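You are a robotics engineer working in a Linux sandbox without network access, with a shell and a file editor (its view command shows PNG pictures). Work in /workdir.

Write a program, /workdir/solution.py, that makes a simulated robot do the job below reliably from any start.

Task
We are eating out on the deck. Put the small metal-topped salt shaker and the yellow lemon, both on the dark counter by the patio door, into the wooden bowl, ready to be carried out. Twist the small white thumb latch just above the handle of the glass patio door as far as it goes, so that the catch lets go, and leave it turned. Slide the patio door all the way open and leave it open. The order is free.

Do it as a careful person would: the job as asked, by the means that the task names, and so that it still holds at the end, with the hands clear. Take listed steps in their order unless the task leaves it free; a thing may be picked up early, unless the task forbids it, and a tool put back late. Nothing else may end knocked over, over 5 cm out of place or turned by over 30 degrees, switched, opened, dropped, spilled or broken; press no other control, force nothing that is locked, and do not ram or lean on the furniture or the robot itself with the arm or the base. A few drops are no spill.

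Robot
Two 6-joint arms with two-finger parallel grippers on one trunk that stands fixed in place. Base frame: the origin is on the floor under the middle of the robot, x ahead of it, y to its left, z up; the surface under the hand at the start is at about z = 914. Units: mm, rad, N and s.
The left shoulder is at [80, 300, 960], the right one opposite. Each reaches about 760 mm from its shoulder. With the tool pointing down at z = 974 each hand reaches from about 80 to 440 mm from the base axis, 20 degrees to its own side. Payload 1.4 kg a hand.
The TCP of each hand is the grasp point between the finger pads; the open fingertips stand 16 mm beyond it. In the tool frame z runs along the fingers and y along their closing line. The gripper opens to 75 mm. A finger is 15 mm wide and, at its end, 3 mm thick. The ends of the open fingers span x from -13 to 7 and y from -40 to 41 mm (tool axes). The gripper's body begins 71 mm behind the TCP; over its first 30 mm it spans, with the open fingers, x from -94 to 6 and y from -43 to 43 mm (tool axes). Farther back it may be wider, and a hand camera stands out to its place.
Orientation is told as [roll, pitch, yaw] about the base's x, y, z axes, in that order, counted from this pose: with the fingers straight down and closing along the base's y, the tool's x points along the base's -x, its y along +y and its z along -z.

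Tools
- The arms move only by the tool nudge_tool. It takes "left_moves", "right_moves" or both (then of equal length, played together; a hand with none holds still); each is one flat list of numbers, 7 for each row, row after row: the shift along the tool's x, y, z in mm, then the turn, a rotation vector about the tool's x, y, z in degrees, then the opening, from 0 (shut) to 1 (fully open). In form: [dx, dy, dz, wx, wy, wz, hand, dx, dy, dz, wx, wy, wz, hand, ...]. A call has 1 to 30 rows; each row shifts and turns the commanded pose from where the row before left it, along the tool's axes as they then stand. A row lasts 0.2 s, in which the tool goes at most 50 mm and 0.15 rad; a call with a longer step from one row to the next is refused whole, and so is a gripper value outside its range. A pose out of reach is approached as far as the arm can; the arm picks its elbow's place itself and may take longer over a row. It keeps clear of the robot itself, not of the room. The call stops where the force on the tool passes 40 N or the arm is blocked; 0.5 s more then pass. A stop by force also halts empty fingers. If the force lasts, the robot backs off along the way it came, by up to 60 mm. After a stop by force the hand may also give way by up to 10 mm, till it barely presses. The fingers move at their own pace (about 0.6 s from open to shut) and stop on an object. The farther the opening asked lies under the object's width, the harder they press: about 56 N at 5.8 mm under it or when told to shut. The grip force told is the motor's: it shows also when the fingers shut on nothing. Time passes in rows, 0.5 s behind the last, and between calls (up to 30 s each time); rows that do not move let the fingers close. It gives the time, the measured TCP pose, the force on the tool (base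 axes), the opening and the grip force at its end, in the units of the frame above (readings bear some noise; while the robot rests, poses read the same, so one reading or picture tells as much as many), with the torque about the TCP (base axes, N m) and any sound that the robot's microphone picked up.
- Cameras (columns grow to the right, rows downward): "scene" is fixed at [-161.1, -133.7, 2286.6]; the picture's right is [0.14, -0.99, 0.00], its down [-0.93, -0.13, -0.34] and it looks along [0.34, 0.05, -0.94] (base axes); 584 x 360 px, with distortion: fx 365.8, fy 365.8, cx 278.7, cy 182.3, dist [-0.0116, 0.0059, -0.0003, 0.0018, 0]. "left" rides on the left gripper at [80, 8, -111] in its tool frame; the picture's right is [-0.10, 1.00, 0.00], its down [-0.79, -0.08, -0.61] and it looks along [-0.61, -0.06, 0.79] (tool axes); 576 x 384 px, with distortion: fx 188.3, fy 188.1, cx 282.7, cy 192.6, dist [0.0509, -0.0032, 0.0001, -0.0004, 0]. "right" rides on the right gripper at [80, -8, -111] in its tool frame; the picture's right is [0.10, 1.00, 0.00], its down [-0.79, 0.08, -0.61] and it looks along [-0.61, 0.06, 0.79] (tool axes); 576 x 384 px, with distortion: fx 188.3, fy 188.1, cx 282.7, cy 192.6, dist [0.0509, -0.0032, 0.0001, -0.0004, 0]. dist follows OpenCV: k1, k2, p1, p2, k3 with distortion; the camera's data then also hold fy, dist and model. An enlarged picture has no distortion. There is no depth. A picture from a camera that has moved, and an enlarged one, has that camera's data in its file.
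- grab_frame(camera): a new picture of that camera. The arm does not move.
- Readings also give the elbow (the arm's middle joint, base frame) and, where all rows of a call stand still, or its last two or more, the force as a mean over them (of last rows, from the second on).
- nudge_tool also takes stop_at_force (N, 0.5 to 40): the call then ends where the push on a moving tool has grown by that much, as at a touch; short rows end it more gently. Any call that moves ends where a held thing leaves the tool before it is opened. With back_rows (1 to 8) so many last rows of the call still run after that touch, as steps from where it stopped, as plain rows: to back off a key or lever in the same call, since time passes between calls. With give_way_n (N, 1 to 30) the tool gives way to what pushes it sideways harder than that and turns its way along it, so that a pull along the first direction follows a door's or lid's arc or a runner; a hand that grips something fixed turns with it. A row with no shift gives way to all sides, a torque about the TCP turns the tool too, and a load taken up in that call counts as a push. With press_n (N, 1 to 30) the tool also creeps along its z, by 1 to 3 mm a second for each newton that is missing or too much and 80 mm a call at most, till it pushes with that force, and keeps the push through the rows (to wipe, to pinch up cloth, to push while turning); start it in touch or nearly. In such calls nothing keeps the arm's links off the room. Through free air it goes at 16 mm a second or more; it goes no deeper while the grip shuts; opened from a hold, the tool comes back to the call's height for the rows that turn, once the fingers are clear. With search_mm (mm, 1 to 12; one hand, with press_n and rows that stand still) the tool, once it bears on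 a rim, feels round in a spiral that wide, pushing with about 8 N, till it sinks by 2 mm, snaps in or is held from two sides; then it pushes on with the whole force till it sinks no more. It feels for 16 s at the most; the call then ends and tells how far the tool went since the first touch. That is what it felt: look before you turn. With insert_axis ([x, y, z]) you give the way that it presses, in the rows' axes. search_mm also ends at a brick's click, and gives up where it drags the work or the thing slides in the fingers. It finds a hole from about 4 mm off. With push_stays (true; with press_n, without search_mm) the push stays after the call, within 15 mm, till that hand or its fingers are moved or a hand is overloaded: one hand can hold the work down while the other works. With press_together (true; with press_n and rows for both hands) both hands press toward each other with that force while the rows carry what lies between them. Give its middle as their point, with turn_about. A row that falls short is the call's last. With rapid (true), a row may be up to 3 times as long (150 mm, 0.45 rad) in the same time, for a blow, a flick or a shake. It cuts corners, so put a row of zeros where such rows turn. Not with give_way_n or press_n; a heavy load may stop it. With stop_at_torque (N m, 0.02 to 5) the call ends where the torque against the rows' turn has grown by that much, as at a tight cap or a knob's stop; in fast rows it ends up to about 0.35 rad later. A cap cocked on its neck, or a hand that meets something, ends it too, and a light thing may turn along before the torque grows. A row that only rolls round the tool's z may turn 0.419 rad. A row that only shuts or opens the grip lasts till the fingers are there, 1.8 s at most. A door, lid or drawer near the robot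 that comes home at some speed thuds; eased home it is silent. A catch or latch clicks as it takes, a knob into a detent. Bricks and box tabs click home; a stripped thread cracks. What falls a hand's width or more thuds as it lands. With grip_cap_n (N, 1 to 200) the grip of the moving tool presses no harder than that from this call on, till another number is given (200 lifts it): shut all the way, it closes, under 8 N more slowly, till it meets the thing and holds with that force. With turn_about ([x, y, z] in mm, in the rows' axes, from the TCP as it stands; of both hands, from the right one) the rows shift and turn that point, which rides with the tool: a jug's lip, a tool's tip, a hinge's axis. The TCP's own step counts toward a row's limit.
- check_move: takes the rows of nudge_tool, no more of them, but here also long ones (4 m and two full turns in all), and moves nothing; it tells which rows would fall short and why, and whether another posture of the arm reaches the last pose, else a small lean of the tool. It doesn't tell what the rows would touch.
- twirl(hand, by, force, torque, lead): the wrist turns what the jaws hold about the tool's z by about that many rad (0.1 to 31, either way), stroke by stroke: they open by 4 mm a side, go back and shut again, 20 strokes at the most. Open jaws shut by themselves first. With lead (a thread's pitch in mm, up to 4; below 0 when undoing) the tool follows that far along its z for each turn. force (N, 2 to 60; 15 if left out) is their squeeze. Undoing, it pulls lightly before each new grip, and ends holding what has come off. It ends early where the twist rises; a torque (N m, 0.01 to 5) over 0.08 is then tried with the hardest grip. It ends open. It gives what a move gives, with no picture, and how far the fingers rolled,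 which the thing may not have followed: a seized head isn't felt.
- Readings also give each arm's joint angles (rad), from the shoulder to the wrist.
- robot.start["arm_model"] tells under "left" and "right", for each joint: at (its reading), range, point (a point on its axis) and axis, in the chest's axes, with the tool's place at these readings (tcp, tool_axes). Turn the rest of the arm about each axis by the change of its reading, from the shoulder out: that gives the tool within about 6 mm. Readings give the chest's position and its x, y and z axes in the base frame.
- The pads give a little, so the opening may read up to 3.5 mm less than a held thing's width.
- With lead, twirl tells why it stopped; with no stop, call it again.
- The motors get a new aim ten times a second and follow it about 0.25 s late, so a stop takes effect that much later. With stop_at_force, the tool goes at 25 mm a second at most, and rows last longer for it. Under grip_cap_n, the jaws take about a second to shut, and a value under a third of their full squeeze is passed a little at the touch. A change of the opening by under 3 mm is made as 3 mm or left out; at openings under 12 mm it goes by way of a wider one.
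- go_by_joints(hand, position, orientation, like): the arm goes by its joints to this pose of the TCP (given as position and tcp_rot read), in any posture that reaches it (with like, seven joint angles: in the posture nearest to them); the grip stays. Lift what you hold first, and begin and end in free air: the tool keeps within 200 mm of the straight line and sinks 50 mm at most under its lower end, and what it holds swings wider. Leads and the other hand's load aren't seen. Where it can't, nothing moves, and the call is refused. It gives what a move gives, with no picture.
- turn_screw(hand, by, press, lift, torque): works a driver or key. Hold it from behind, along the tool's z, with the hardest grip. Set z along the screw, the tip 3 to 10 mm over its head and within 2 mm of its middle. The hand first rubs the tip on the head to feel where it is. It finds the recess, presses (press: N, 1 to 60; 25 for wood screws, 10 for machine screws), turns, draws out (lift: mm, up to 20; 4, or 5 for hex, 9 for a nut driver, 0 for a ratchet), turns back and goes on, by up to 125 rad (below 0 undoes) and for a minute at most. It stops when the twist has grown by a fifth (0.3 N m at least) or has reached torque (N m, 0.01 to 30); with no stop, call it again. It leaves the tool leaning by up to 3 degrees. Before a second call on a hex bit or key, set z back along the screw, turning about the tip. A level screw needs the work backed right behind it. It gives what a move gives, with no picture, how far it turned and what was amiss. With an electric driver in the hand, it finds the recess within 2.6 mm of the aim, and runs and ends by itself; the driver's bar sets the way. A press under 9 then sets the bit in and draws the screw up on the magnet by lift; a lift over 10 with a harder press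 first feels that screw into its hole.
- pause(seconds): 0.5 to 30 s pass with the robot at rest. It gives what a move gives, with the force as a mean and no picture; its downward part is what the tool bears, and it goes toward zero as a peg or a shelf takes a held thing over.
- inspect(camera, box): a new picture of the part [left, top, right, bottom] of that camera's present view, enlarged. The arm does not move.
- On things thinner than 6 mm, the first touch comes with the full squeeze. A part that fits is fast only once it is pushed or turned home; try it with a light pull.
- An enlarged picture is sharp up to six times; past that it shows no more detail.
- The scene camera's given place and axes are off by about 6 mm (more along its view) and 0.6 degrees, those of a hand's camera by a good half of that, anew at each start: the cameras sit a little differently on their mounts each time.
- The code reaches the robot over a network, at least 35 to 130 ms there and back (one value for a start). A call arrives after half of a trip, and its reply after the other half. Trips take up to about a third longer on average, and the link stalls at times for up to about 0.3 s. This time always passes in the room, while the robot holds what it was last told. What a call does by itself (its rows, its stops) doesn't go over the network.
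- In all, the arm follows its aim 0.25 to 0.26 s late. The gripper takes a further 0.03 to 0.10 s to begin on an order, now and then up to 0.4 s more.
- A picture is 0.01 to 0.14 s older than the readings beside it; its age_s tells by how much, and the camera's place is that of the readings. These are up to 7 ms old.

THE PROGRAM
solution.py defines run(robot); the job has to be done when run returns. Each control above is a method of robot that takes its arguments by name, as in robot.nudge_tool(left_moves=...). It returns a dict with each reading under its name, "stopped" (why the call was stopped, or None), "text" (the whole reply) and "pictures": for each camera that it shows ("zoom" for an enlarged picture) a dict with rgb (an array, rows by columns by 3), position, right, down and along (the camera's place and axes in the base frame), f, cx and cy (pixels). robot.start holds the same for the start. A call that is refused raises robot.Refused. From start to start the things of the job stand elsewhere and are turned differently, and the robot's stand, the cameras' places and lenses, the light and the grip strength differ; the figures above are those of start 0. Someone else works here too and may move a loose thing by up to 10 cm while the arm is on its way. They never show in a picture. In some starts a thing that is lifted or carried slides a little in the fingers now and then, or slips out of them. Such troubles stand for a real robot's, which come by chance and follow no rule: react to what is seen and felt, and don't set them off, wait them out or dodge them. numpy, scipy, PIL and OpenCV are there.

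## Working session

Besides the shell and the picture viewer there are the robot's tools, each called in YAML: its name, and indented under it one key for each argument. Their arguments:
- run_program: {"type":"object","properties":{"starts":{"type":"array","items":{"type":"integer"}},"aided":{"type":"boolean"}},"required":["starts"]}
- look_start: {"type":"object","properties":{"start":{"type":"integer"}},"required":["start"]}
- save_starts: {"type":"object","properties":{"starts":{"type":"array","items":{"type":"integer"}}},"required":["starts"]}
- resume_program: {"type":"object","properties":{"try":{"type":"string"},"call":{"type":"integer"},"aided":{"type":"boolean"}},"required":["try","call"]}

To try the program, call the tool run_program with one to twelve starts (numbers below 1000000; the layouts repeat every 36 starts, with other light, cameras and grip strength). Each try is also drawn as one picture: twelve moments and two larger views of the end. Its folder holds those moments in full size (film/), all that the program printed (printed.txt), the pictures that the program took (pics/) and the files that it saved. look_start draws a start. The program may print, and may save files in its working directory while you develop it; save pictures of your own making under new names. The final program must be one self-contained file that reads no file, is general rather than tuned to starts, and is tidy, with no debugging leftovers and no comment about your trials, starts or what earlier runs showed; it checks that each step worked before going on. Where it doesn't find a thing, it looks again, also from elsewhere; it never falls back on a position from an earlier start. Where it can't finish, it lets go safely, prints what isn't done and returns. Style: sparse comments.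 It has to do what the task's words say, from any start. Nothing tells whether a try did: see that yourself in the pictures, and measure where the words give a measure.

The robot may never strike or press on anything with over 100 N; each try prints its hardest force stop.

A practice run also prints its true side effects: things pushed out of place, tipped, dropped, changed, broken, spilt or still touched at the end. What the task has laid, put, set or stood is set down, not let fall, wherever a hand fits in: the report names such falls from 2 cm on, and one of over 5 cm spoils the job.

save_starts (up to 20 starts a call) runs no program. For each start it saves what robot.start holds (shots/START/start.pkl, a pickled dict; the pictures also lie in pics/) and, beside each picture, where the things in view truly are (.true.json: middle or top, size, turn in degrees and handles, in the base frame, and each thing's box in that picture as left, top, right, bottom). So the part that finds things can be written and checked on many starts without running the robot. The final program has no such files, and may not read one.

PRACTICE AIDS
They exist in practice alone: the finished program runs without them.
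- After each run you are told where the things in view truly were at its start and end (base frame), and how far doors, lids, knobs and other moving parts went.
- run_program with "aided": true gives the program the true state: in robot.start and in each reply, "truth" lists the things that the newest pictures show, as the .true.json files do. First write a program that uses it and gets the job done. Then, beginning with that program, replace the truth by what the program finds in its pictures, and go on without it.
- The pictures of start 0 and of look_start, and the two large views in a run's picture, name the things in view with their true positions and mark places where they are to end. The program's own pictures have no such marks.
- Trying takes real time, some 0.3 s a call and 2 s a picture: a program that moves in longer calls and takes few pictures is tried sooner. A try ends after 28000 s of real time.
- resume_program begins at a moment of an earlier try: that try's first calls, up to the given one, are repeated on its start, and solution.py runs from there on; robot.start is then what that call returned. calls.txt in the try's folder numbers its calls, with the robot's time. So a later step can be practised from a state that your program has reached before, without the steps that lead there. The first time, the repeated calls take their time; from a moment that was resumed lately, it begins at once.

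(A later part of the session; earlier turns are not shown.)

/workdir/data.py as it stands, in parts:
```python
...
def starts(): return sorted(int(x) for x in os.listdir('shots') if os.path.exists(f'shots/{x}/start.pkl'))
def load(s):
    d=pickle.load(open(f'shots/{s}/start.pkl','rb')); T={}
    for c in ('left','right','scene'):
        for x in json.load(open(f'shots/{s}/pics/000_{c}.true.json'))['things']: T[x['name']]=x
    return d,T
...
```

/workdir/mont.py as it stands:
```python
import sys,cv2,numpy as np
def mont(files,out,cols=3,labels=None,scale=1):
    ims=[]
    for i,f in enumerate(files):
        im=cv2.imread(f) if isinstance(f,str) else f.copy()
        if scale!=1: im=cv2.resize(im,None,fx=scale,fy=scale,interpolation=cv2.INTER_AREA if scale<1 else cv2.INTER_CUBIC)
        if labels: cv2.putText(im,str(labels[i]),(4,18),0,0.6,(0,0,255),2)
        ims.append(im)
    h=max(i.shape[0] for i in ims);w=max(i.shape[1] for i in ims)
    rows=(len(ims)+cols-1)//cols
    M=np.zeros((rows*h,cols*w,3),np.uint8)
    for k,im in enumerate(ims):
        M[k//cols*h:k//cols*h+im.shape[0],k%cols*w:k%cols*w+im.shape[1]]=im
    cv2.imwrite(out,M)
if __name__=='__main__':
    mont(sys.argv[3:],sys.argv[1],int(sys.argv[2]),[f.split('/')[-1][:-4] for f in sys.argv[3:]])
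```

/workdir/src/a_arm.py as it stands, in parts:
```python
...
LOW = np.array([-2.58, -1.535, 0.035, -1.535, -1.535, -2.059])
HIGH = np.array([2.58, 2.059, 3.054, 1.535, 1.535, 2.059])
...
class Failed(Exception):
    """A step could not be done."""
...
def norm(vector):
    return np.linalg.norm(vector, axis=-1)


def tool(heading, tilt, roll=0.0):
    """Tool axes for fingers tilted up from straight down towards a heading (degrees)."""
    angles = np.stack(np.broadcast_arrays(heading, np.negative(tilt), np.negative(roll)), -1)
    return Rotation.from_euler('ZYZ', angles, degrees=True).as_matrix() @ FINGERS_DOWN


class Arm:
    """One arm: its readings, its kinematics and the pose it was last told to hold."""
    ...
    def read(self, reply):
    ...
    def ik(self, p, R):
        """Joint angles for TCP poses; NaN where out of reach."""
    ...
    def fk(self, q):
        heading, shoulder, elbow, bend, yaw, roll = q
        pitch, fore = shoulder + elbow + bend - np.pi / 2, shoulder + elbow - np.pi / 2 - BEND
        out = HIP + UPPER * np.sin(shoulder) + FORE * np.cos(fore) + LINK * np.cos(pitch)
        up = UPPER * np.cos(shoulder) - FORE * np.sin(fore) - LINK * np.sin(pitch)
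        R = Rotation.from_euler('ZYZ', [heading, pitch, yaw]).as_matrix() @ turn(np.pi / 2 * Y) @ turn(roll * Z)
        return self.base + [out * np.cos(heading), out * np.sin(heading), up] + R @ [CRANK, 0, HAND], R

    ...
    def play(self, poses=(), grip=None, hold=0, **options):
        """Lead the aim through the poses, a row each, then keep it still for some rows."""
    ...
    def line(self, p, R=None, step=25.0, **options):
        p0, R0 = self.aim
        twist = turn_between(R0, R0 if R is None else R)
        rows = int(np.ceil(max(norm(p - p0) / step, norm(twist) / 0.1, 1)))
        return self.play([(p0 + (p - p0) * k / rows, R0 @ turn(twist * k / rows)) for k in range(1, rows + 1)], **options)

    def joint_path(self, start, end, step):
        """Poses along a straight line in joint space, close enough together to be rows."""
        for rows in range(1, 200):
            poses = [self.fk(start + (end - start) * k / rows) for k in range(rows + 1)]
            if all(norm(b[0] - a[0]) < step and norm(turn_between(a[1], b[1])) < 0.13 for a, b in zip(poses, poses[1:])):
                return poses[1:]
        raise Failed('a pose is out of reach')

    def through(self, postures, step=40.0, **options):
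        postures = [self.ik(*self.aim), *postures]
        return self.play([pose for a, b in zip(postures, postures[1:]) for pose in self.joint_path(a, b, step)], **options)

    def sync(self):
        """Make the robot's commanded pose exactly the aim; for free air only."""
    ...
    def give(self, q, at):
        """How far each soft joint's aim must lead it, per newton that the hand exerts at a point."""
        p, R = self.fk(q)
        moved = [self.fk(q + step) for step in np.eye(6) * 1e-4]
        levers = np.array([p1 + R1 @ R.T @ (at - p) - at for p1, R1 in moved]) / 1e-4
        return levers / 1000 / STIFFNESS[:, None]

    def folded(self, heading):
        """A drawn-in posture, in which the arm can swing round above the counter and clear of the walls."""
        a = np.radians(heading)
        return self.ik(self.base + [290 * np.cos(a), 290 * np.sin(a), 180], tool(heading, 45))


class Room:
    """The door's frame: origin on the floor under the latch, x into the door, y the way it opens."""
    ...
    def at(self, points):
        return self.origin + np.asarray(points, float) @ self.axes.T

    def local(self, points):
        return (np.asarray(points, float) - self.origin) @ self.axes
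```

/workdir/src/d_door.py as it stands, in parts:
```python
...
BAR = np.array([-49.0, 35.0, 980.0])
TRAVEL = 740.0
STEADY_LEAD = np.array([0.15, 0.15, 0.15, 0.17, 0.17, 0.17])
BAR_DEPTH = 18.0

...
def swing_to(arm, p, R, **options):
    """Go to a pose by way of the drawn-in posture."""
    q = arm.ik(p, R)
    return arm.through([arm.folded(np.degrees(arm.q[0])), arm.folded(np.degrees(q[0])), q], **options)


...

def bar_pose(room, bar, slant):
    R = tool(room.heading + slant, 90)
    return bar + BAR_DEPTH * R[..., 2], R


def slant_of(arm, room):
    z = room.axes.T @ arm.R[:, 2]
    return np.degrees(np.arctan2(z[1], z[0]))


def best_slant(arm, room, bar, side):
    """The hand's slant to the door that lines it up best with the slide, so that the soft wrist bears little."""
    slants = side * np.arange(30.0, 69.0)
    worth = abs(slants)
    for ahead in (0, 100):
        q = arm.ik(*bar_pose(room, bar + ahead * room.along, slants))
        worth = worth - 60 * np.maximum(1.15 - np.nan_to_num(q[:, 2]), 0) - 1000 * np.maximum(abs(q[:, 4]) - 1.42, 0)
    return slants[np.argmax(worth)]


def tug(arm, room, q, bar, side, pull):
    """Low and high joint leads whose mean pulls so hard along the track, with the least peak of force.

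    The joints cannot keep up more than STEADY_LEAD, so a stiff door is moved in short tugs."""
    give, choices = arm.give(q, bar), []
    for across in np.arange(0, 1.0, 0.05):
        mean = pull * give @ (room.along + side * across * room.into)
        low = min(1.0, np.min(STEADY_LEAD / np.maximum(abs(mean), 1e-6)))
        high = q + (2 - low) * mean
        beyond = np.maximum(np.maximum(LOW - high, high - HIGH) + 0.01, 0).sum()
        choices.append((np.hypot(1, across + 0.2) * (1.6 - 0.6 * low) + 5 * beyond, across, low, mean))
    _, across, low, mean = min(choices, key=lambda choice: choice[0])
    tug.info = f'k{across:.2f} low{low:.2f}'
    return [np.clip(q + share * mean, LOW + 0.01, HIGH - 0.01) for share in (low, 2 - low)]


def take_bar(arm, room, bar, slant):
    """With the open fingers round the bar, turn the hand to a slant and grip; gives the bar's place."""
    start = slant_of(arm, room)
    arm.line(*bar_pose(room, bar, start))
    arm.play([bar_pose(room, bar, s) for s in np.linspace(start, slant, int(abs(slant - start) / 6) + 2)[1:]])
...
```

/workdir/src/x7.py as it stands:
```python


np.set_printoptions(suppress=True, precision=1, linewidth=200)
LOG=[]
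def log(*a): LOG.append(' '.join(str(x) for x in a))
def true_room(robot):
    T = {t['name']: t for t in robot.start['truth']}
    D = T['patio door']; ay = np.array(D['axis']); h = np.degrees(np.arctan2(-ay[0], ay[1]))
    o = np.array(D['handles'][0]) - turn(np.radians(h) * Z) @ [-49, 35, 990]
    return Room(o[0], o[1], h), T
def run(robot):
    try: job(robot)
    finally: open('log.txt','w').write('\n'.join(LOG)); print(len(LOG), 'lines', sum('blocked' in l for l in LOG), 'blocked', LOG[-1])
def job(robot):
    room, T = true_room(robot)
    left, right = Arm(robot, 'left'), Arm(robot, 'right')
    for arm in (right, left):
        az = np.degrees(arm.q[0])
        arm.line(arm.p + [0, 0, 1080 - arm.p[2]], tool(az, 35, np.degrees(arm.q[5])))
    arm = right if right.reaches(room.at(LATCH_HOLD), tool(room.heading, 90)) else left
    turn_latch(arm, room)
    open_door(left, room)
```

View /workdir/v/m.png

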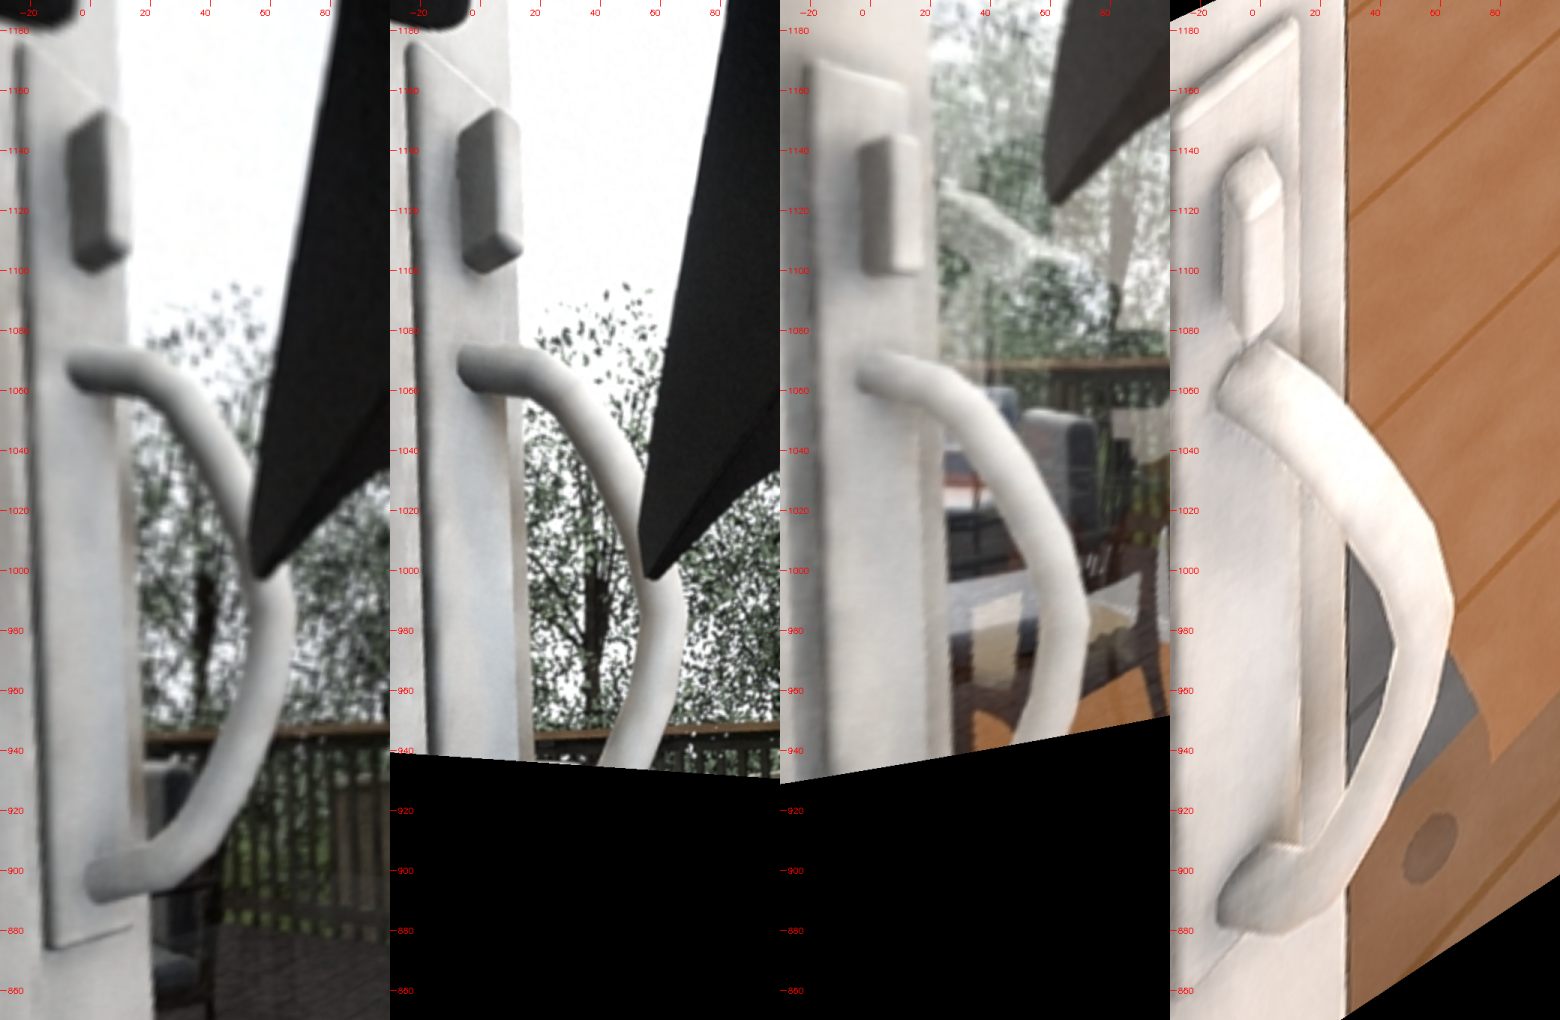

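```bash
cd /workdir
cat > src/x13.py <<'EOF'


np.set_printoptions(suppress=True, precision=1, linewidth=200)
def log(*a): pass
def run(robot):
    room = Room(670, -94, 0); arm = Arm(robot, 'left'); arm.grip = 42
    bar = arm.p - 18 * arm.R[:, 2]
    take_bar(arm, room, bar, -70)
    def lead(k=0.15):
        l = arm.give(arm.q, arm.p - 18 * arm.R[:, 2]) @ (room.along - k * room.into); return l / l[0]
    def pre():
        for _ in range(2): arm.play(arm.joint_path(arm.ik(*arm.aim), arm.q + 0.15 * lead(), 30))
        return (arm.p - 18 * arm.R[:, 2])[1]
    y = pre()
    for name, seq in [('HL .14/.24', [.24, .14] * 3), ('HL .11/.27', [.27, .11] * 3), ('HLL .14/.27', [.27, .14, .14] * 2), ('H .15/.27', [.27, .15]), ('H .15/.30', [.30, .15]), ('HH .15/.24', [.24, .24, .15]),
                      ('plateau .23', [.23] * 4), ('plateau .25', [.25] * 4), ('plateau .27', [.27] * 4)]:
        q, l = arm.q.copy(), lead()
        arm.play([arm.fk(q + a * l) for a in seq], rapid=True)
        why = (arm.stopped or '')[8:50]
        y1 = pre()
        print(name, 'y %.0f moved %.1f' % (y1, y1 - y), arm.force, why, arm.opening, round(slant_of(arm, room)), (arm.stopped or '')[8:50])
        y = y1
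EOF
cat src/a_arm.py src/d_door.py src/x13.py > solution.py
```

```text
(no output)
```

resume_program:
  try: "033_start4"
  call: 295

```text
start 4: the program ran to its end; ended at 594 s after 33 calls; force stops 0; side effects: patio door is still touched; patio door was not taken as far as it goes; picture: runs/039_start4/film.png
truly, at the start (base frame, mm): salt shaker middle [383.0, -540.0, 958.0], turned -157.0 degrees; wooden bowl middle [166.0, -670.0, 970.0], turned 48.0 degrees; lemon middle [413.0, -734.0, 942.0], turned -18.0 degrees; patio door latch middle [671.0, -102.0, 1132.0], turned to -0.0 degrees (shut 0.0, open 50.0); patio door middle [698.0, 297.0, 993.0], slid to 0.0 (shut 0.0, open 740.0)
truly, at the end (base frame, mm): salt shaker middle [383.0, -540.0, 958.0], turned -157.0 degrees; wooden bowl middle [166.0, -670.0, 970.0], turned 48.0 degrees; lemon middle [413.0, -734.0, 942.0], turned -18.0 degrees; patio door latch middle [671.0, 286.0, 1141.0], turned to 49.9 degrees (shut 0.0, open 50.0); patio door middle [698.0, 689.0, 993.0], slid to 391.3 (shut 0.0, open 740.0)
truly, parts that move: patio door latch turns from 0 (shut) to 50 (open) degrees: -0 at the start, -0 to 49.9 on the way, 49.9 at the end; patio door slides from 0 (shut) to 740 (open) mm: 0 at the start, 0 to 391.3 on the way, 391.3 at the end
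HL .14/.24 y 274 moved 5.2 [ -0.3 -22.1   0.2]  14.4 -66 
HL .11/.27 y 280 moved 5.1 [  0.8 -25.   -1.1] in row 3 (left hand): the arm was blocked  14.4 -66 
HLL .14/.27 y 289 moved 9.1 [  7.8 -22.2  -0.1] in row 3 (left hand): the arm was blocked  14.4 -65 
H .15/.27 y 296 moved 7.2 [  4.8 -22.6  -0.4] in row 2 (left hand): the arm was blocked  14.4 -64 
H .15/.30 y 308 moved 12.6 [  4.3 -22.6  -0.3] in row 2 (left hand): the arm was blocked  14.4 -62 
HH .15/.24 y 317 moved 8.3 [  8.3 -20.5  -1.4] in row 3 (left hand): the arm was blocked  14.4 -61 
plateau .23 y 324 moved 7.5 [  2.  -23.2  -0.2] in row 3 (left hand): the arm was blocked  14.4 -60 
plateau .25 y 337 moved 13.0 [  2.6 -21.8   0.4] in row 3 (left hand): the arm was blocked  14.0 -59 
plateau .27 y 352 moved 14.6 [  7.4 -20.5   1. ] in row 3 (left hand): the arm was blocked  14.4 -57
```

```bash
cd /workdir
cat > t1.py <<'EOF'
from data import *
from collections import defaultdict
g=defaultdict(list)
for s in starts():
    d,T=load(s); R,o=room(T); g[(round(o[0]),round(o[1]),round(np.degrees(np.arctan2(R[1,0],R[0,0]))))].append(s)
for k,v in sorted(g.items()):
    b=np.array(k[:2])+[-49,35]; print(k,v,'r_left %.0f'%np.linalg.norm(b-[60,300]),'r_end %.0f'%np.linalg.norm(b+[0,740]-[60,300]))
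EOF
python3 t1.py
```

```text
(540, 407, 45) [17, 53, 89, 125] r_left 454 r_end 982
(570, -94, 0) [26] r_left 584 r_end 598
(620, -144, 0) [28, 30] r_left 655 r_end 609
(620, -94, 0) [0, 35, 36] r_left 625 r_end 637
(670, -144, 0) [9, 21, 31] r_left 694 r_end 651
(670, -94, 0) [1, 4, 5, 8, 10, 11, 12, 18, 24, 27, 37, 52] r_left 666 r_end 678
(670, -44, 0) [29] r_left 640 r_end 707
(720, -144, 0) [2, 3, 13, 14, 19, 22, 25, 33, 38] r_left 735 r_end 695
```

```bash
cd /workdir; cp src/d_door.py src/d_door_old.py; python3 - <<'EOF'
s=open('src/d_door.py').read()
head=s[:s.index('def bar_pose')].replace("STEADY_LEAD = np.array([0.15, 0.15, 0.15, 0.17, 0.17, 0.17])\n","STEADY_LEAD = 0.16\nFLEX = 0.37\n")
open('src/d_door.py','w').write(head+'''def bar_pose(room, bar, slant):
    R = tool(room.heading + slant, 90)
    return bar + BAR_DEPTH * R[..., 2], R


def slant_of(arm, room):
    z = room.axes.T @ arm.R[:, 2]
    return np.degrees(np.arctan2(z[1], z[0]))


def best_slant(arm, room, bar, side):
    """The hand's slant to the door that lines it up best with the slide, so that the soft wrist bears little."""
    beside_jamb = side > 0 and room.local(bar)[1] < 150
    slants = side * np.arange(30.0, 48.0 if beside_jamb else 71.0)
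    worth = abs(slants)
    for ahead in (0, 80):
        q = arm.ik(*bar_pose(room, bar + ahead * room.along, slants))
        worth = worth - 60 * np.maximum(1.1 - np.nan_to_num(q[:, 2]), 0) - 1000 * np.maximum(abs(q[:, 4] + 0.05) - 1.42, 0)
    return slants[np.argmax(worth)]


def take_bar(arm, room, bar, slant):
    """With the fingers round the bar, turn the hand to a slant and grip; gives the bar's place as felt."""
    start = slant_of(arm, room)
    arm.play(grip=44, hold=3)
    arm.line(*bar_pose(room, bar, start))
    arm.play([bar_pose(room, bar, s) for s in np.linspace(start, slant, int(abs(slant - start) / 6) + 2)[1:]])
    arm.sync()
    arm.play(grip=0, hold=4)
    log('bar', slant, arm.opening, room.local(arm.p), room.local(arm.aim[0]), slant_of(arm, room).round())
    if not 10 < arm.opening < 24:
        raise Failed('the handle is not in the grip')
    across = arm.R[:, 1] * [1, 1, 0]
    return bar + across * ((arm.p - bar) @ across)


def heave(arm, room, bar, side, need):
    """Move the door on by a finger's width.

    The arm can keep up only STEADY_LEAD at its first joint. Leaning across the track spares that joint;
    where this isn't enough, the door gets a short tug instead of a steady pull."""
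    outward = (bar - arm.base) * [1, 1, 0]
    outward /= norm(outward)

    def felt(force):
        return np.hypot(0.92 * abs(force @ outward) + 10, 0.92 * np.cross(outward, force)[2] + 1.5)

    def posture(force):
        p = arm.p + FLEX * (force + arm.force) @ room.along * room.along
        q = arm.ik(np.r_[p[:2], BAR[2]], tool(room.heading + slant_of(arm, room), 90))
        return np.clip((q if np.isfinite(q).all() else arm.q) + give @ force, LOW + 0.01, HIGH - 0.01)

    give = arm.give(arm.q, bar)
    ways = [room.along + side * across * room.into for across in np.arange(0.15, 0.66, 0.05)]
    for way in ways:
        if (need + 2.5) * give[0] @ way < STEADY_LEAD + 0.01 and felt((need + 2.5) * way) < 38.5:
            heave.info = f'glide k{abs(way @ room.into):.2f}'
            return arm.through([posture((need + 2.5) * way)], step=22, hold=2)
    way = ways[0]
    steady = posture(way * min(need, (STEADY_LEAD - 0.01) / (give[0] @ way)))
    peak = max(pull for pull in np.arange(20, min(need + 9, 39), 0.5) if felt(pull * way) < 42)
    heave.info = f'tug {peak:.1f}'
    ramp = arm.joint_path(arm.ik(*arm.aim), steady, 25)
    return arm.play(ramp + [arm.fk(q) for q in [steady] * 2 + [posture(peak * way)] * 3 + [steady]], rapid=True)


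def slide(arm, room, bar, side, until, need):
    """Lead the gripped handle along its track, pulling (side -1) or pushing (side 1), while this grip serves."""
    held = arm.R.T @ (bar - arm.p)
    first = place = room.local(bar)[1]
    idle = 0
    while place < until and idle < (3 if place > BAR[1] + TRAVEL - 30 else 10):
        off = abs(slant_of(arm, room) - best_slant(arm, room, bar, side))
        if place > first + 40 and (off > 12 or abs(arm.q[4]) > 1.48 or arm.q[2] < 0.6):
            break
        if not heave(arm, room, bar, side, need):
            why = arm.stopped
            arm.sync()
        else:
            why = ''
        if arm.opening < 8:
            raise Failed('the handle slipped from the grip')
        bar = arm.p + arm.R @ held + FLEX * (arm.force @ room.along) * room.along
        moved, place = room.local(bar)[1] - place, room.local(bar)[1]
        log(f'{place:.0f} s{slant_of(arm, room):.0f} need{need:.1f} {heave.info} d{moved:.1f}', (room.axes.T @ arm.force).round(), arm.opening, why[11:50])
        idle = idle + 1 if moved < 3 else 0
        need = min(need + np.interp(moved, [2, 8, 16, 30], [2, 0.3, 0, -1.5]), 34)
    for _ in range(2):
        arm.through([arm.q], step=25)
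    return bar, need - 2 * idle, idle >= 3


def work_door(arm, room, bar, until, need):
    """Take the handle with one hand and move it so far along the track, or until it goes no farther."""
    p, R = bar_pose(room, bar, 0)
    swing_to(arm, p - 110 * room.into, R, grip=44)
    arm.sync()
    arm.line(p, step=12)
    middle, stuck = room.local(arm.base)[1] + 10, False
    while not stuck and room.local(bar)[1] < until:
        side = 1 if room.local(bar)[1] > middle - 15 else -1
        bar = take_bar(arm, room, bar, 0)
        bar = take_bar(arm, room, bar, best_slant(arm, room, bar, side))
        bar, need, stuck = slide(arm, room, bar, side, until if side > 0 else middle, need)
    log('end', room.local(bar))
    arm.play(grip=44, hold=3)
    arm.line(arm.aim[0] - 60 * arm.aim[1][:, 2])
    arm.line(arm.aim[0] - 60 * room.into)
    arm.through([arm.folded(np.degrees(arm.q[0]))])
    return bar, need


def open_door(left, right, room):
    bar, need = room.at(BAR), 19.0
    if norm((bar - left.base)[:2]) > 675:
        reach = room.local(left.base)
        bar, need = work_door(right, room, bar, reach[1] - np.sqrt(660**2 - (BAR[0] - reach[0])**2), need)
        right.through([right.folded(-20)])
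    work_door(left, room, bar, np.inf, need)
''')
s=open('src/x7.py').read().replace('open_door(left, room)','open_door(left, right, room)').replace("'blocked', LOG[-1])","'blocked', sum('force on' in l for l in LOG), 'force', sum(l[:3] == 'bar' for l in LOG), 'grips', LOG[-1])")
open('src/x7.py','w').write(s)
EOF
cat src/a_arm.py src/d_door.py src/x7.py > solution.py
```

```text
(no output)
```

run_program:
  starts: [4,2,17]
  aided: true

```text
start 4: the program ran to its end; ended at 310 s after 189 calls; force stops 14, the hardest at 45 N; side effects: none; picture: runs/040_start4/film.png
truly, at the start (base frame, mm): salt shaker middle [383.0, -540.0, 958.0], turned -157.0 degrees; wooden bowl middle [166.0, -670.0, 970.0], turned 48.0 degrees; lemon middle [413.0, -734.0, 942.0], turned -18.0 degrees; patio door latch middle [671.0, -102.0, 1132.0], turned to -0.0 degrees (shut 0.0, open 50.0); patio door middle [698.0, 297.0, 993.0], slid to 0.0 (shut 0.0, open 740.0)
truly, at the end (base frame, mm): salt shaker middle [383.0, -540.0, 958.0], turned -157.0 degrees; wooden bowl middle [166.0, -670.0, 970.0], turned 48.0 degrees; lemon middle [413.0, -734.0, 942.0], turned -18.0 degrees; patio door latch middle [671.0, 635.0, 1141.0], turned to 49.9 degrees (shut 0.0, open 50.0); patio door middle [698.0, 1037.0, 993.0], slid to 740.0 (shut 0.0, open 740.0)
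truly, parts that move: patio door latch turns from 0 (shut) to 50 (open) degrees: -0 at the start, -0 to 50 on the way, 49.9 at the end; patio door slides from 0 (shut) to 740 (open) mm: 0 at the start, 0 to 740 on the way, 740 at the end
74 lines 44 blocked 14 force 8 grips end [-46.7 778.2 980.1]

start 2: the program ran to its end; ended at 426 s after 283 calls; force stops 20, the hardest at 54 N; side effects: none; picture: runs/040_start2/film.png
truly, at the start (base frame, mm): salt shaker middle [431.0, -607.0, 958.0], turned -53.0 degrees; wooden bowl middle [187.0, -656.0, 970.0], turned 88.0 degrees; lemon middle [476.0, -781.0, 942.0], turned 85.0 degrees; patio door latch middle [721.0, -152.0, 1132.0], turned to -0.0 degrees (shut 0.0, open 50.0); patio door middle [748.0, 247.0, 993.0], slid to 0.0 (shut 0.0, open 740.0)
truly, at the end (base frame, mm): salt shaker middle [431.0, -607.0, 958.0], turned -53.0 degrees; wooden bowl middle [187.0, -656.0, 970.0], turned 88.0 degrees; lemon middle [476.0, -781.0, 942.0], turned 85.0 degrees; patio door latch middle [721.0, 585.0, 1141.0], turned to 49.8 degrees (shut 0.0, open 50.0); patio door middle [748.0, 987.0, 993.0], slid to 740.0 (shut 0.0, open 740.0)
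truly, parts that move: patio door latch turns from 0 (shut) to 50 (open) degrees: -0 at the start, -0 to 50 on the way, 49.8 at the end; patio door slides from 0 (shut) to 740 (open) mm: 0 at the start, 0 to 740 on the way, 740 at the end
89 lines 32 blocked 20 force 22 grips end [-35.5 776.2 963.1]

start 17: the program ran to its end; ended at 228 s after 136 calls; force stops 7, the hardest at 40 N; side effects: none; picture: runs/040_start17/film.png
truly, at the start (base frame, mm): salt shaker middle [601.0, -99.0, 958.0], turned 49.0 degrees; wooden bowl middle [515.0, -315.0, 970.0], turned -28.0 degrees; lemon middle [723.0, -201.0, 942.0], turned -114.0 degrees; patio door latch middle [546.0, 402.0, 1132.0], turned to -0.0 degrees (shut 0.0, open 50.0); patio door middle [283.0, 704.0, 993.0], slid to 0.0 (shut 0.0, open 740.0)
truly, at the end (base frame, mm): salt shaker middle [601.0, -99.0, 958.0], turned 49.0 degrees; wooden bowl middle [515.0, -315.0, 970.0], turned -28.0 degrees; lemon middle [723.0, -201.0, 942.0], turned -114.0 degrees; patio door latch middle [25.0, 923.0, 1141.0], turned to 49.9 degrees (shut 0.0, open 50.0); patio door middle [-240.0, 1227.0, 993.0], slid to 740.0 (shut 0.0, open 740.0)
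truly, parts that move: patio door latch turns from 0 (shut) to 50 (open) degrees: -0 at the start, -0 to 50 on the way, 49.9 at the end; patio door slides from 0 (shut) to 740 (open) mm: 0 at the start, 0 to 740 on the way, 740 at the end
92 lines 0 blocked 7 force 4 grips end [-52.  789.  987.7]
```

```bash
cd /workdir; cut -c1-110 runs/040_start4/log.txt | sed 's/(left hand): //; s/(right hand): //'; echo; cut -c1-110 runs/040_start2/log.txt | sed 's/(left hand): //; s/(right hand): //'
```

```text
touch [ -14.4   -0.4 1126.1] [-5.5 -2.4 -1.5] None
latch 11.9 [ -2.4  -0.3 -51.3] [1.4 0.  0.3] True None
bar 0 17.3 [-32.4  38.4 986.6] [-31.  35. 980.] 1.0
bar -70.0 13.7 [-40.4  22.5 986.3] [-42.9  21.2 980. ] -67.0
40 s-65 need19.0 glide k0.15 d0.8 [ 14. -26.   4.] 13.7 
41 s-64 need21.0 glide k0.15 d1.4 [ 11. -26.   4.] 13.7 
42 s-63 need23.0 glide k0.15 d1.1 [ 10. -28.   2.] 13.7 
44 s-63 need25.0 glide k0.25 d1.7 [ 15. -29.   1.] 13.7 
47 s-63 need27.0 glide k0.35 d3.0 [ 11. -28.   4.] 13.7 
54 s-65 need28.7 tug 36.0 d7.4 [-2.  0.  0.] 13.7 row 6 the arm was blocked 
67 s-64 need29.2 tug 36.0 d12.5 [-7.  2.  1.] 13.7 row 9 the force on the too
76 s-63 need29.3 tug 36.5 d9.0 [-1.  0.  0.] 13.7 row 9 the force on the too
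87 s-62 need29.6 tug 36.5 d11.0 [-7.  2.  1.] 13.7 row 9 the force on the too
104 s-62 need29.8 tug 36.5 d17.0 [-1.  0.  0.] 13.7 row 10 the arm was blocked
113 s-62 need29.7 tug 36.5 d9.4 [-1.  0.  1.] 13.7 row 9 the force on the too
132 s-61 need29.9 tug 36.5 d18.5 [ 1. -0.  1.] 13.7 row 10 the arm was blocked
152 s-60 need29.6 tug 37.0 d20.3 [0. 0. 0.] 13.7 row 10 the arm was blocked
168 s-60 need29.2 tug 37.0 d16.3 [ 1. -0.  1.] 13.7 row 10 the arm was blocked
187 s-61 need29.1 tug 37.5 d18.9 [ 2. -0.  0.] 13.7 row 10 the arm was blocked
208 s-60 need28.8 tug 37.5 d21.0 [ 4. -2. -0.] 13.7 row 10 the arm was blocked
220 s-59 need28.3 tug 37.0 d11.8 [-5.  2.  1.] 13.7 row 10 the force on the to
235 s-59 need28.5 tug 37.0 d15.0 [-4. -0.  2.] 13.7 row 10 the arm was blocked
254 s-59 need28.5 tug 37.5 d19.5 [-1. -1. -0.] 13.7 row 10 the arm was blocked
271 s-58 need28.1 tug 37.0 d16.8 [-0. -1. -0.] 13.7 row 10 the arm was blocked
284 s-58 need28.0 tug 37.0 d12.8 [-4. -1.  2.] 13.7 row 10 the arm was blocked
300 s-58 need28.2 tug 37.0 d16.0 [ 0. -1.  1.] 13.7 row 10 the arm was blocked
bar 0 17.6 [-33.8 296.9 972.1] [-32.2 300.  978.1] -0.0
bar -70.0 13.3 [-43.1 279.8 980.9] [-44.  280.1 978.1] -68.0
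316 s-67 need28.2 tug 37.0 d19.0 [ 3. -1.  1.] 13.3 row 10 the arm was blocked
328 s-66 need27.8 tug 36.5 d11.9 [-4. -0.  0.] 13.3 row 10 the arm was blocked
343 s-64 need28.0 tug 36.5 d14.6 [2. 0. 0.] 13.3 row 10 the arm was blocked
357 s-63 need28.0 tug 37.0 d14.5 [ 1.  0. -0.] 13.3 row 10 the arm was blocked
372 s-62 need28.1 tug 37.0 d15.3 [ 3.  1. -0.] 13.3 row 10 the arm was blocked
390 s-60 need28.1 tug 37.0 d17.7 [2. 0. 1.] 13.3 row 10 the arm was blocked
408 s-59 need27.9 tug 36.5 d17.7 [-2. -1.  1.] 13.3 row 10 the arm was blocked
bar 0 17.3 [-32.1 405.6 971.8] [-32.3 407.8 978.1] -0.0
bar 64.0 17.6 [-35.6 419.1 981.4] [-42.4 421.8 978.1] 61.0
419 s62 need27.8 tug 36.5 d16.1 [ 2. -0.  0.] 17.6 row 10 the arm was blocked
436 s62 need27.7 tug 36.5 d17.0 [ 2. -1.  0.] 17.6 row 10 the arm was blocked
453 s63 need27.6 tug 36.5 d17.4 [ 4. -2. -1.] 17.6 row 10 the arm was blocked
469 s64 need27.5 tug 36.0 d16.2 [-0.  0. -0.] 17.6 row 10 the arm was blocked
481 s64 need27.5 tug 36.0 d12.2 [ 2. -0.  1.] 17.6 row 10 the arm was blocked
494 s63 need27.6 tug 36.5 d12.9 [ 2.  0. -0.] 17.6 row 10 the arm was blocked
511 s64 need27.7 tug 36.5 d17.1 [ 2. -0. -0.] 17.6 row 10 the arm was blocked
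525 s64 need27.6 tug 36.5 d13.2 [ 2. -0.  0.] 17.6 row 10 the arm was blocked
541 s64 need27.7 tug 36.5 d16.8 [ 3. -0. -0.] 17.6 row 10 the arm was blocked
555 s64 need27.6 tug 36.5 d13.5 [-0. -0.  1.] 17.6 row 10 the arm was blocked
572 s63 need27.7 tug 36.5 d17.3 [ 2. -1.  0.] 17.6 row 10 the arm was blocked
584 s63 need27.6 tug 36.5 d11.3 [ 2. -1. -1.] 17.6 row 10 the arm was blocked
600 s62 need27.8 tug 36.5 d16.7 [2. 1. 0.] 17.6 row 10 the arm was blocked
610 s62 need27.7 tug 36.5 d9.4 [-1. -0. -1.] 17.6 row 10 the arm was blocked
623 s61 need27.9 tug 36.5 d13.1 [2. 0. 0.] 17.6 row 10 the arm was blocked
634 s60 need28.0 tug 37.0 d11.6 [4. 0. 0.] 17.6 row 10 the arm was blocked
646 s59 need28.2 tug 37.0 d11.9 [-1. -1.  1.] 17.6 row 10 the arm was blocked
660 s58 need28.4 tug 37.0 d13.4 [ 1. -1. -0.] 17.6 row 10 the arm was blocked
bar 0 16.6 [-29.1 661.2 983.8] [-28.9 659.6 979.1] 0.0
bar 70.0 17.3 [-38.2 676.3 983.2] [-40.7 678.  979.1] 68.0
674 s67 need28.5 tug 37.0 d14.1 [-2. -1.  0.] 17.3 row 10 the arm was blocked
684 s65 need28.5 tug 36.5 d10.2 [ 1. -0. -0.] 17.6 row 10 the arm was blocked
695 s64 need28.7 tug 36.5 d11.0 [1. 0. 0.] 17.6 row 10 the arm was blocked
702 s64 need28.9 tug 36.5 d6.8 [-1. -1. -0.] 17.6 row 9 the force on the too
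712 s63 need29.6 tug 36.5 d9.9 [ 5.  2. -2.] 17.6 row 10 the arm was blocked
723 s62 need29.8 tug 36.5 d11.1 [ 0. -0. -0.] 17.6 row 10 the arm was blocked
736 s61 need30.0 tug 36.5 d12.3 [-1. -1.  0.] 17.6 row 10 the arm was blocked
744 s60 need30.1 tug 36.0 d8.3 [ 3.  2. -0.] 17.6 row 9 the force on the too
752 s59 need30.4 tug 36.0 d7.8 [ 1. -0.  0.] 17.6 row 10 the force on the to
760 s58 need30.8 tug 36.0 d8.4 [ 6.  2. -2.] 17.6 row 11 the arm was blocked
768 s57 need31.1 tug 36.0 d7.6 [-1.  0.  0.] 17.6 row 10 the force on the to
768 s58 need31.5 tug 36.0 d0.8 [-2. -2.  0.] 17.6 row 7 the force on the too
777 s57 need33.5 tug 36.0 d8.5 [-0. -2. -0.] 17.6 row 10 the force on the to
778 s56 need33.8 tug 36.0 d0.7 [-5. -3.  0.] 17.6 row 11 the force on the to
778 s57 need34.0 tug 36.0 d0.4 [-3. -2. -1.] 17.6 row 7 the force on the too
778 s56 need34.0 tug 36.0 d0.2 [-2. -3.  0.] 17.6 row 10 the force on the to
end [-46.7 778.2 980.1]

touch [ -20.7    1.2 1126.1] [-7.2 -1.6 -1.3] None
latch 12.1 [  0.    0.1 -51.5] [ 1.3  0.3 -0.4] True None
bar 0 16.9 [-33.   35.8 985.4] [-31.  35. 980.] -0.0
bar 47.0 17.8 [-37.3  48.3 982.4] [-36.7  49.1 980. ] 46.0
40 s48 need19.0 glide k0.15 d4.3 [ -8. -23.   0.] 17.8 
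38 s46 need20.3 glide k0.15 d-2.4 [ 1. -0.  0.] 17.8 row 3 the arm was blocked
41 s47 need22.3 glide k0.35 d3.0 [ -3. -24.   1.] 17.8 
41 s47 need24.1 glide k0.50 d-0.3 [ -6. -25.   1.] 17.8 
43 s44 need26.1 tug 35.0 d1.9 [-4. -1.  1.] 17.8 row 6 the arm was blocked
49 s42 need28.1 tug 37.0 d6.5 [ 2.  0. -1.] 17.8 row 11 the arm was blocke
60 s40 need28.8 tug 37.5 d11.1 [ 2.  0. -0.] 17.8 row 11 the arm was blocke
70 s38 need29.0 tug 37.5 d9.7 [ 6.  1. -1.] 17.8 row 11 the arm was blocke
80 s37 need29.2 tug 37.5 d10.6 [-1. -1. -0.] 17.8 row 10 the force on the t
92 s35 need29.4 tug 37.5 d11.4 [5. 0. 1.] 17.8 row 11 the arm was blocke
bar 0 16.9 [-34.   92.1 985.6] [-33.1  91.8 981.5] -0.0
bar 47.0 18.0 [-38.9 103.4 986.2] [-38.8 105.3 981.5] 46.0
99 s44 need29.6 tug 37.0 d7.7 [-0. -1.  1.] 18.0 row 11 the arm was blocke
112 s42 need30.0 tug 37.0 d12.6 [4. 1. 1.] 17.8 row 11 the force on the t
120 s41 need30.1 tug 37.0 d7.7 [2. 0. 0.] 17.8 row 11 the force on the t
129 s39 need30.5 tug 37.0 d9.2 [ 2.  0. -0.] 17.8 row 11 the arm was blocke
141 s37 need30.7 tug 37.0 d12.3 [ 7.  2. -1.] 17.8 row 11 the force on the t
149 s36 need30.9 tug 37.0 d8.2 [ 1. -1.  2.] 17.8 row 11 the force on the t
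160 s34 need31.2 tug 36.5 d10.4 [2. 0. 0.] 17.8 row 11 the force on the t
bar 0 16.9 [-35.2 160.4 988.3] [-35.  159.7 982.6] -0.0
bar 54.0 17.8 [-41.  172.7 988. ] [-42.4 175.  982.6] 52.0
169 s51 need31.4 tug 36.5 d10.1 [2. 0. 1.] 17.8 row 11 the arm was blocke
180 s49 need31.6 tug 36.5 d10.2 [ 3.  0. -0.] 17.8 row 10 the force on the t
181 s50 need31.8 tug 36.5 d1.3 [ 5.  2. -1.] 17.8 row 8 the force on the to
189 s48 need33.8 tug 36.5 d8.1 [ 1.  0. -0.] 17.8 row 11 the arm was blocke
194 s47 need34.0 tug 36.5 d5.2 [-2. -2. -0.] 17.8 row 11 the force on the t
200 s45 need34.0 tug 36.5 d6.1 [-2. -2.  0.] 17.8 row 11 the force on the t
end [-52.2 200.3 983.6]
bar 0 19.8 [-35.6 198.6 988.6] [-34.2 200.3 983.6] -1.0
bar -66.0 16.1 [-31.9 192.8 990.1] [-44.9 182.6 983.6] -62.0
225 s-60 need34.0 tug 37.5 d18.6 [ 3. -0.  1.] 15.8 row 10 the force on the to
245 s-60 need33.7 tug 37.5 d20.5 [ 0. -0.  0.] 15.8 row 10 the arm was blocked
262 s-60 need33.2 tug 38.0 d16.8 [ 0. -0.  0.] 15.8 row 10 the arm was blocked
287 s-60 need33.2 tug 38.0 d25.0 [ 5. -1.  0.] 15.8 row 10 the arm was blocked
309 s-60 need32.2 tug 38.5 d21.9 [-3. -1.  1.] 15.8 row 10 the arm was blocked
330 s-59 need31.6 tug 38.5 d21.3 [3. 0. 1.] 15.8 row 10 the arm was blocked
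355 s-57 need31.0 tug 38.5 d25.0 [ 1. -0.  1.] 15.8 row 10 the arm was blocked
379 s-55 need30.0 tug 38.5 d24.0 [7. 1. 0.] 15.8 row 10 the arm was blocked
406 s-53 need29.2 tug 38.0 d26.7 [ 1. -0. -0.] 15.8 row 10 the arm was blocked
429 s-51 need28.0 tug 37.0 d23.4 [6. 0. 1.] 15.8 row 10 the arm was blocked
447 s-50 need27.2 tug 36.0 d17.2 [-2. -1.  0.] 15.8 row 10 the arm was blocked
462 s-48 need27.1 tug 36.0 d15.5 [5. 1. 1.] 15.8 row 10 the arm was blocked
bar 0 17.6 [-23.1 451.5 972.2] [-23.3 462.  984.1] -3.0
bar 61.0 19.8 [-29.3 456.9 983. ] [-33.1 468.3 984.1] 56.0
459 s51 need27.1 tug 36.0 d10.6 [ 0. -0. -0.] 16.5 row 10 the force on the to
476 s46 need27.3 tug 36.0 d16.8 [ 2. -1. -0.] 16.7 row 10 the arm was blocked
489 s42 need27.2 tug 36.0 d13.4 [ 1. -1.  0.] 16.7 row 10 the arm was blocked
bar 0 17.2 [-17.1 490.3 970.2] [-17.8 489.1 978.5] -1.0
bar 61.0 19.1 [-26.6 501.  978.5] [-27.  506.4 978.5] 57.0
505 s53 need27.3 tug 36.0 d15.1 [ 0. -0.  1.] 16.9 row 10 the arm was blocked
521 s49 need27.4 tug 36.0 d16.0 [ 2. -2.  0.] 16.9 row 10 the arm was blocked
532 s44 need27.4 tug 36.0 d11.8 [ 6.  0. -0.] 16.9 row 10 the arm was blocked
bar 0 16.7 [-16.3 532.4 965.9] [-15.5 532.5 975.2] -1.0
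bar 62.0 19.1 [-25.1 545.3 975.7] [-25.1 548.6 975.2] 59.0
547 s56 need27.5 tug 36.5 d14.6 [ 4. -1.  0.] 17.2 row 10 the arm was blocked
566 s51 need27.6 tug 36.5 d18.9 [ 2. -2.  0.] 17.2 row 10 the arm was blocked
579 s47 need27.3 tug 36.0 d13.4 [-4.  0.  2.] 17.2 row 10 the arm was blocked
bar 0 16.7 [-16.1 578.7 967.2] [-14.8 579.2 972.3] -1.0
bar 60.0 18.9 [-24.5 591.6 972.9] [-23.8 594.6 972.3] 57.0
592 s53 need27.4 tug 36.0 d13.0 [ 5. -0.  0.] 17.6 row 10 the arm was blocked
606 s49 need27.5 tug 36.0 d14.3 [4. 1. 2.] 17.6 row 10 the arm was blocked
618 s44 need27.5 tug 36.5 d11.9 [5. 0. 0.] 17.6 row 11 the arm was blocked
634 s40 need27.7 tug 36.5 d15.5 [ 8.  0. -0.] 17.6 row 11 the arm was blocked
bar 0 16.9 [-14.4 631.5 972.7] [-13.7 633.5 969.1] -2.0
bar 56.0 19.4 [-22.8 645.2 972.1] [-21.7 647.  969.1] 54.0
643 s50 need27.7 tug 36.5 d11.1 [-2. -1.  1.] 17.4 row 11 the arm was blocked
655 s46 need27.9 tug 36.5 d11.5 [-3. -0.  0.] 17.4 row 11 the arm was blocked
670 s42 need28.1 tug 37.0 d15.2 [8. 1. 0.] 17.4 row 11 the arm was blocked
682 s38 need28.1 tug 37.0 d11.7 [6. 0. 0.] 17.4 row 11 the arm was blocked
bar 0 16.3 [-14.8 681.  971.7] [-14.5 681.7 966.5] -1.0
bar 55.0 18.9 [-22.5 694.2 969.9] [-22.2 696.1 966.5] 53.0
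693 s48 need28.3 tug 37.0 d11.7 [ 4.  0. -1.] 17.6 row 11 the arm was blocked
701 s44 need28.4 tug 37.0 d8.5 [-1. -1.  0.] 17.6 row 11 the arm was blocked
714 s42 need28.7 tug 37.0 d13.0 [ 6.  1. -1.] 17.6 row 11 the force on the to
727 s39 need28.8 tug 37.0 d12.3 [ 2. -1. -0.] 17.6 row 11 the force on the to
bar 0 16.5 [-14.7 726.4 970.8] [-14.9 726.7 964.3] -1.0
bar 51.0 18.5 [-22.4 738.5 967.3] [-21.5 740.7 964.3] 49.0
740 s46 need29.0 tug 37.0 d13.6 [7. 2. 1.] 17.8 row 11 the force on the to
751 s44 need29.0 tug 37.0 d11.1 [5. 1. 0.] 17.8 row 11 the arm was blocked
763 s41 need29.2 tug 37.0 d12.1 [-2. -2.  0.] 17.8 row 10 the force on the to
775 s38 need29.4 tug 36.5 d11.7 [4. 0. 0.] 17.8 row 11 the force on the to
776 s36 need29.5 tug 36.5 d0.6 [ 2. -0. -0.] 17.8 row 11 the force on the to
775 s33 need31.5 tug 36.5 d-0.3 [ 2.  0. -0.] 17.8 row 11 the force on the to
776 s32 need33.5 tug 36.5 d0.9 [4. 2. 1.] 17.8 row 11 the force on the to
end [-35.5 776.2 963.1]
```

```bash
cd /workdir; ls -l --time-style=full-iso runs/040_start*/ | grep -E "log.txt|film.png|calls.txt|runs" | awk '{print $7,$9,$1}'; sed 's/(left hand): //' runs/040_start17/log.txt | cut -c1-100 | awk 'NR<8 || NR%5==0 || NR>80'
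```

```text
  runs/040_start17/:
00:00:00.000000000 calls.txt -rw-r--r--
00:00:00.000000000 film.png -rw-r--r--
04:33:49.676471521 log.txt -rw-r--r--
  runs/040_start2/:
00:00:00.000000000 calls.txt -rw-r--r--
00:00:00.000000000 film.png -rw-r--r--
04:42:28.038549602 log.txt -rw-r--r--
  runs/040_start4/:
00:00:00.000000000 calls.txt -rw-r--r--
00:00:00.000000000 film.png -rw-r--r--
04:37:40.232076567 log.txt -rw-r--r--
touch [ -13.4    1.  1120.6] [-8.2 -3.  -1.6] None
latch 12.5 [  1.5   0.9 -51.8] [ 0.8  0.8 -0.4] True None
bar 0 17.3 [-32.   38.7 981.9] [-31.  35. 980.] 2.0
bar -70.0 13.4 [-43.8  21.1 981.3] [-42.9  21.2 980. ] -70.0
33 s-69 need19.0 glide k0.15 d-4.7 [  6. -26.   2.] 13.4 
35 s-69 need21.0 glide k0.15 d1.5 [  3. -21.   0.] 13.4 
34 s-69 need23.0 glide k0.15 d-0.8 [  2. -26.   1.] 13.4 
40 s-68 need29.0 glide k0.15 d4.8 [  2. -26.   2.] 13.3 
102 s-67 need30.8 tug 37.0 d15.6 [ -1. -19.   2.] 13.3 
169 s-65 need31.2 glide k0.15 d12.3 [  4. -25.   0.] 13.3 
248 s-58 need31.2 glide k0.15 d16.3 [  5. -23.  -2.] 13.0 
298 s61 need31.3 glide k0.15 d18.6 [  3. -25.   0.] 17.7 
369 s70 need31.1 glide k0.15 d11.3 [ -2. -25.  -4.] 17.2 
449 s74 need31.0 tug 37.0 d16.2 [ -2. -19.  -2.] 17.0 
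524 s76 need31.1 tug 36.0 d14.1 [ -2. -20.  -1.] 16.9 
582 s77 need31.8 tug 35.5 d11.0 [  0. -22.  -3.] 16.6 
618 s77 need34.0 tug 35.0 d7.3 [ -1. -28.  -2.] 16.6 
652 s77 need34.0 tug 35.0 d6.5 [ -5. -29.  -0.] 16.6 
682 s77 need34.0 tug 35.0 d5.7 [ -4. -27.   0.] 16.6 
703 s77 need34.0 tug 34.5 d5.0 [ -5. -29.  -2.] 16.6 
725 s77 need34.0 tug 34.5 d3.2 [ -3. -30.  -2.] 16.6 
749 s77 need34.0 tug 34.5 d4.4 [ -5. -30.  -1.] 16.6 
755 s77 need34.0 tug 34.5 d6.6 [ -3. -28.  -1.] 16.6 
760 s77 need34.0 tug 34.5 d4.4 [ -5. -30.  -1.] 16.6 
764 s78 need34.0 tug 34.5 d4.0 [ -4. -29.  -1.] 16.6 
767 s77 need34.0 tug 34.5 d3.5 [ -4. -29.  -1.] 16.6 
775 s77 need34.0 tug 34.5 d8.0 [ 1. -0.  0.] 16.6 row 3 the force on the too
778 s77 need34.0 tug 34.5 d2.7 [0. 0. 0.] 16.6 row 5 the force on the too
783 s78 need34.0 tug 34.5 d5.0 [ 2.  1. -0.] 16.5 row 4 the force on the too
788 s79 need34.0 tug 34.5 d4.8 [2. 2. 1.] 16.5 row 5 the force on the too
787 s80 need34.0 tug 34.5 d-0.6 [-1. -0.  0.] 16.4 row 4 the force on the too
788 s81 need34.0 tug 34.5 d0.5 [2. 1. 1.] 16.4 row 5 the force on the too
789 s82 need34.0 tug 34.5 d1.4 [ 4.  3. -0.] 16.2 row 4 the force on the too
end [-52.  789.  987.7]
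```

```bash
cd /workdir
p=runs/007_start4/pics; python3 mont.py v/m.png 3 $p/000_scene.png $p/001_zoom.png $p/002_zoom.png $p/039_right.png $p/042_right.png $p/044_right.png; python3 -c "
from data import *
d,T=load(4)
for k,v in T.items(): print(k,v)"
```

```text
salt shaker {'name': 'salt shaker', 'centre': [383.0, -540.0, 958.0], 'size': [42.0, 42.0, 88.0], 'yaw': -157.0, 'tilt': 0, 'foot_top_z': [914.0, 1002.0], 'box': [381, 216, 396, 234]}
wooden bowl {'name': 'wooden bowl', 'centre': [166.0, -670.0, 970.0], 'size': [176.0, 172.0, 111.0], 'yaw': 48.0, 'tilt': 0, 'foot_top_z': [914.0, 1025.0], 'box': [388, 261, 447, 317]}
lemon {'name': 'lemon', 'centre': [413.0, -734.0, 942.0], 'size': [84.0, 58.0, 57.0], 'yaw': -18.0, 'tilt': 0, 'foot_top_z': [914.0, 971.0], 'box': [432, 229, 453, 248]}
patio door latch {'name': 'patio door latch', 'centre': [671.0, -102.0, 1132.0], 'handles': [[654.0, -94.0, 1118.0]], 'moves': 'turns', 'axis': [-1.0, 0.0, 0.0], 'pivot': [670.0, -94.0, 1140.0], 'now': -0.0, 'shut_open': [0.0, 50.0], 'box': [304, 100, 309, 111]}
patio door {'name': 'patio door', 'centre': [698.0, 297.0, 993.0], 'handles': [[621.0, -59.0, 990.0]], 'moves': 'slides', 'axis': [0.0, 1.0, 0.0], 'now': 0.0, 'shut_open': [0.0, 740.0], 'box': [114, -6, 330, 223]}
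```

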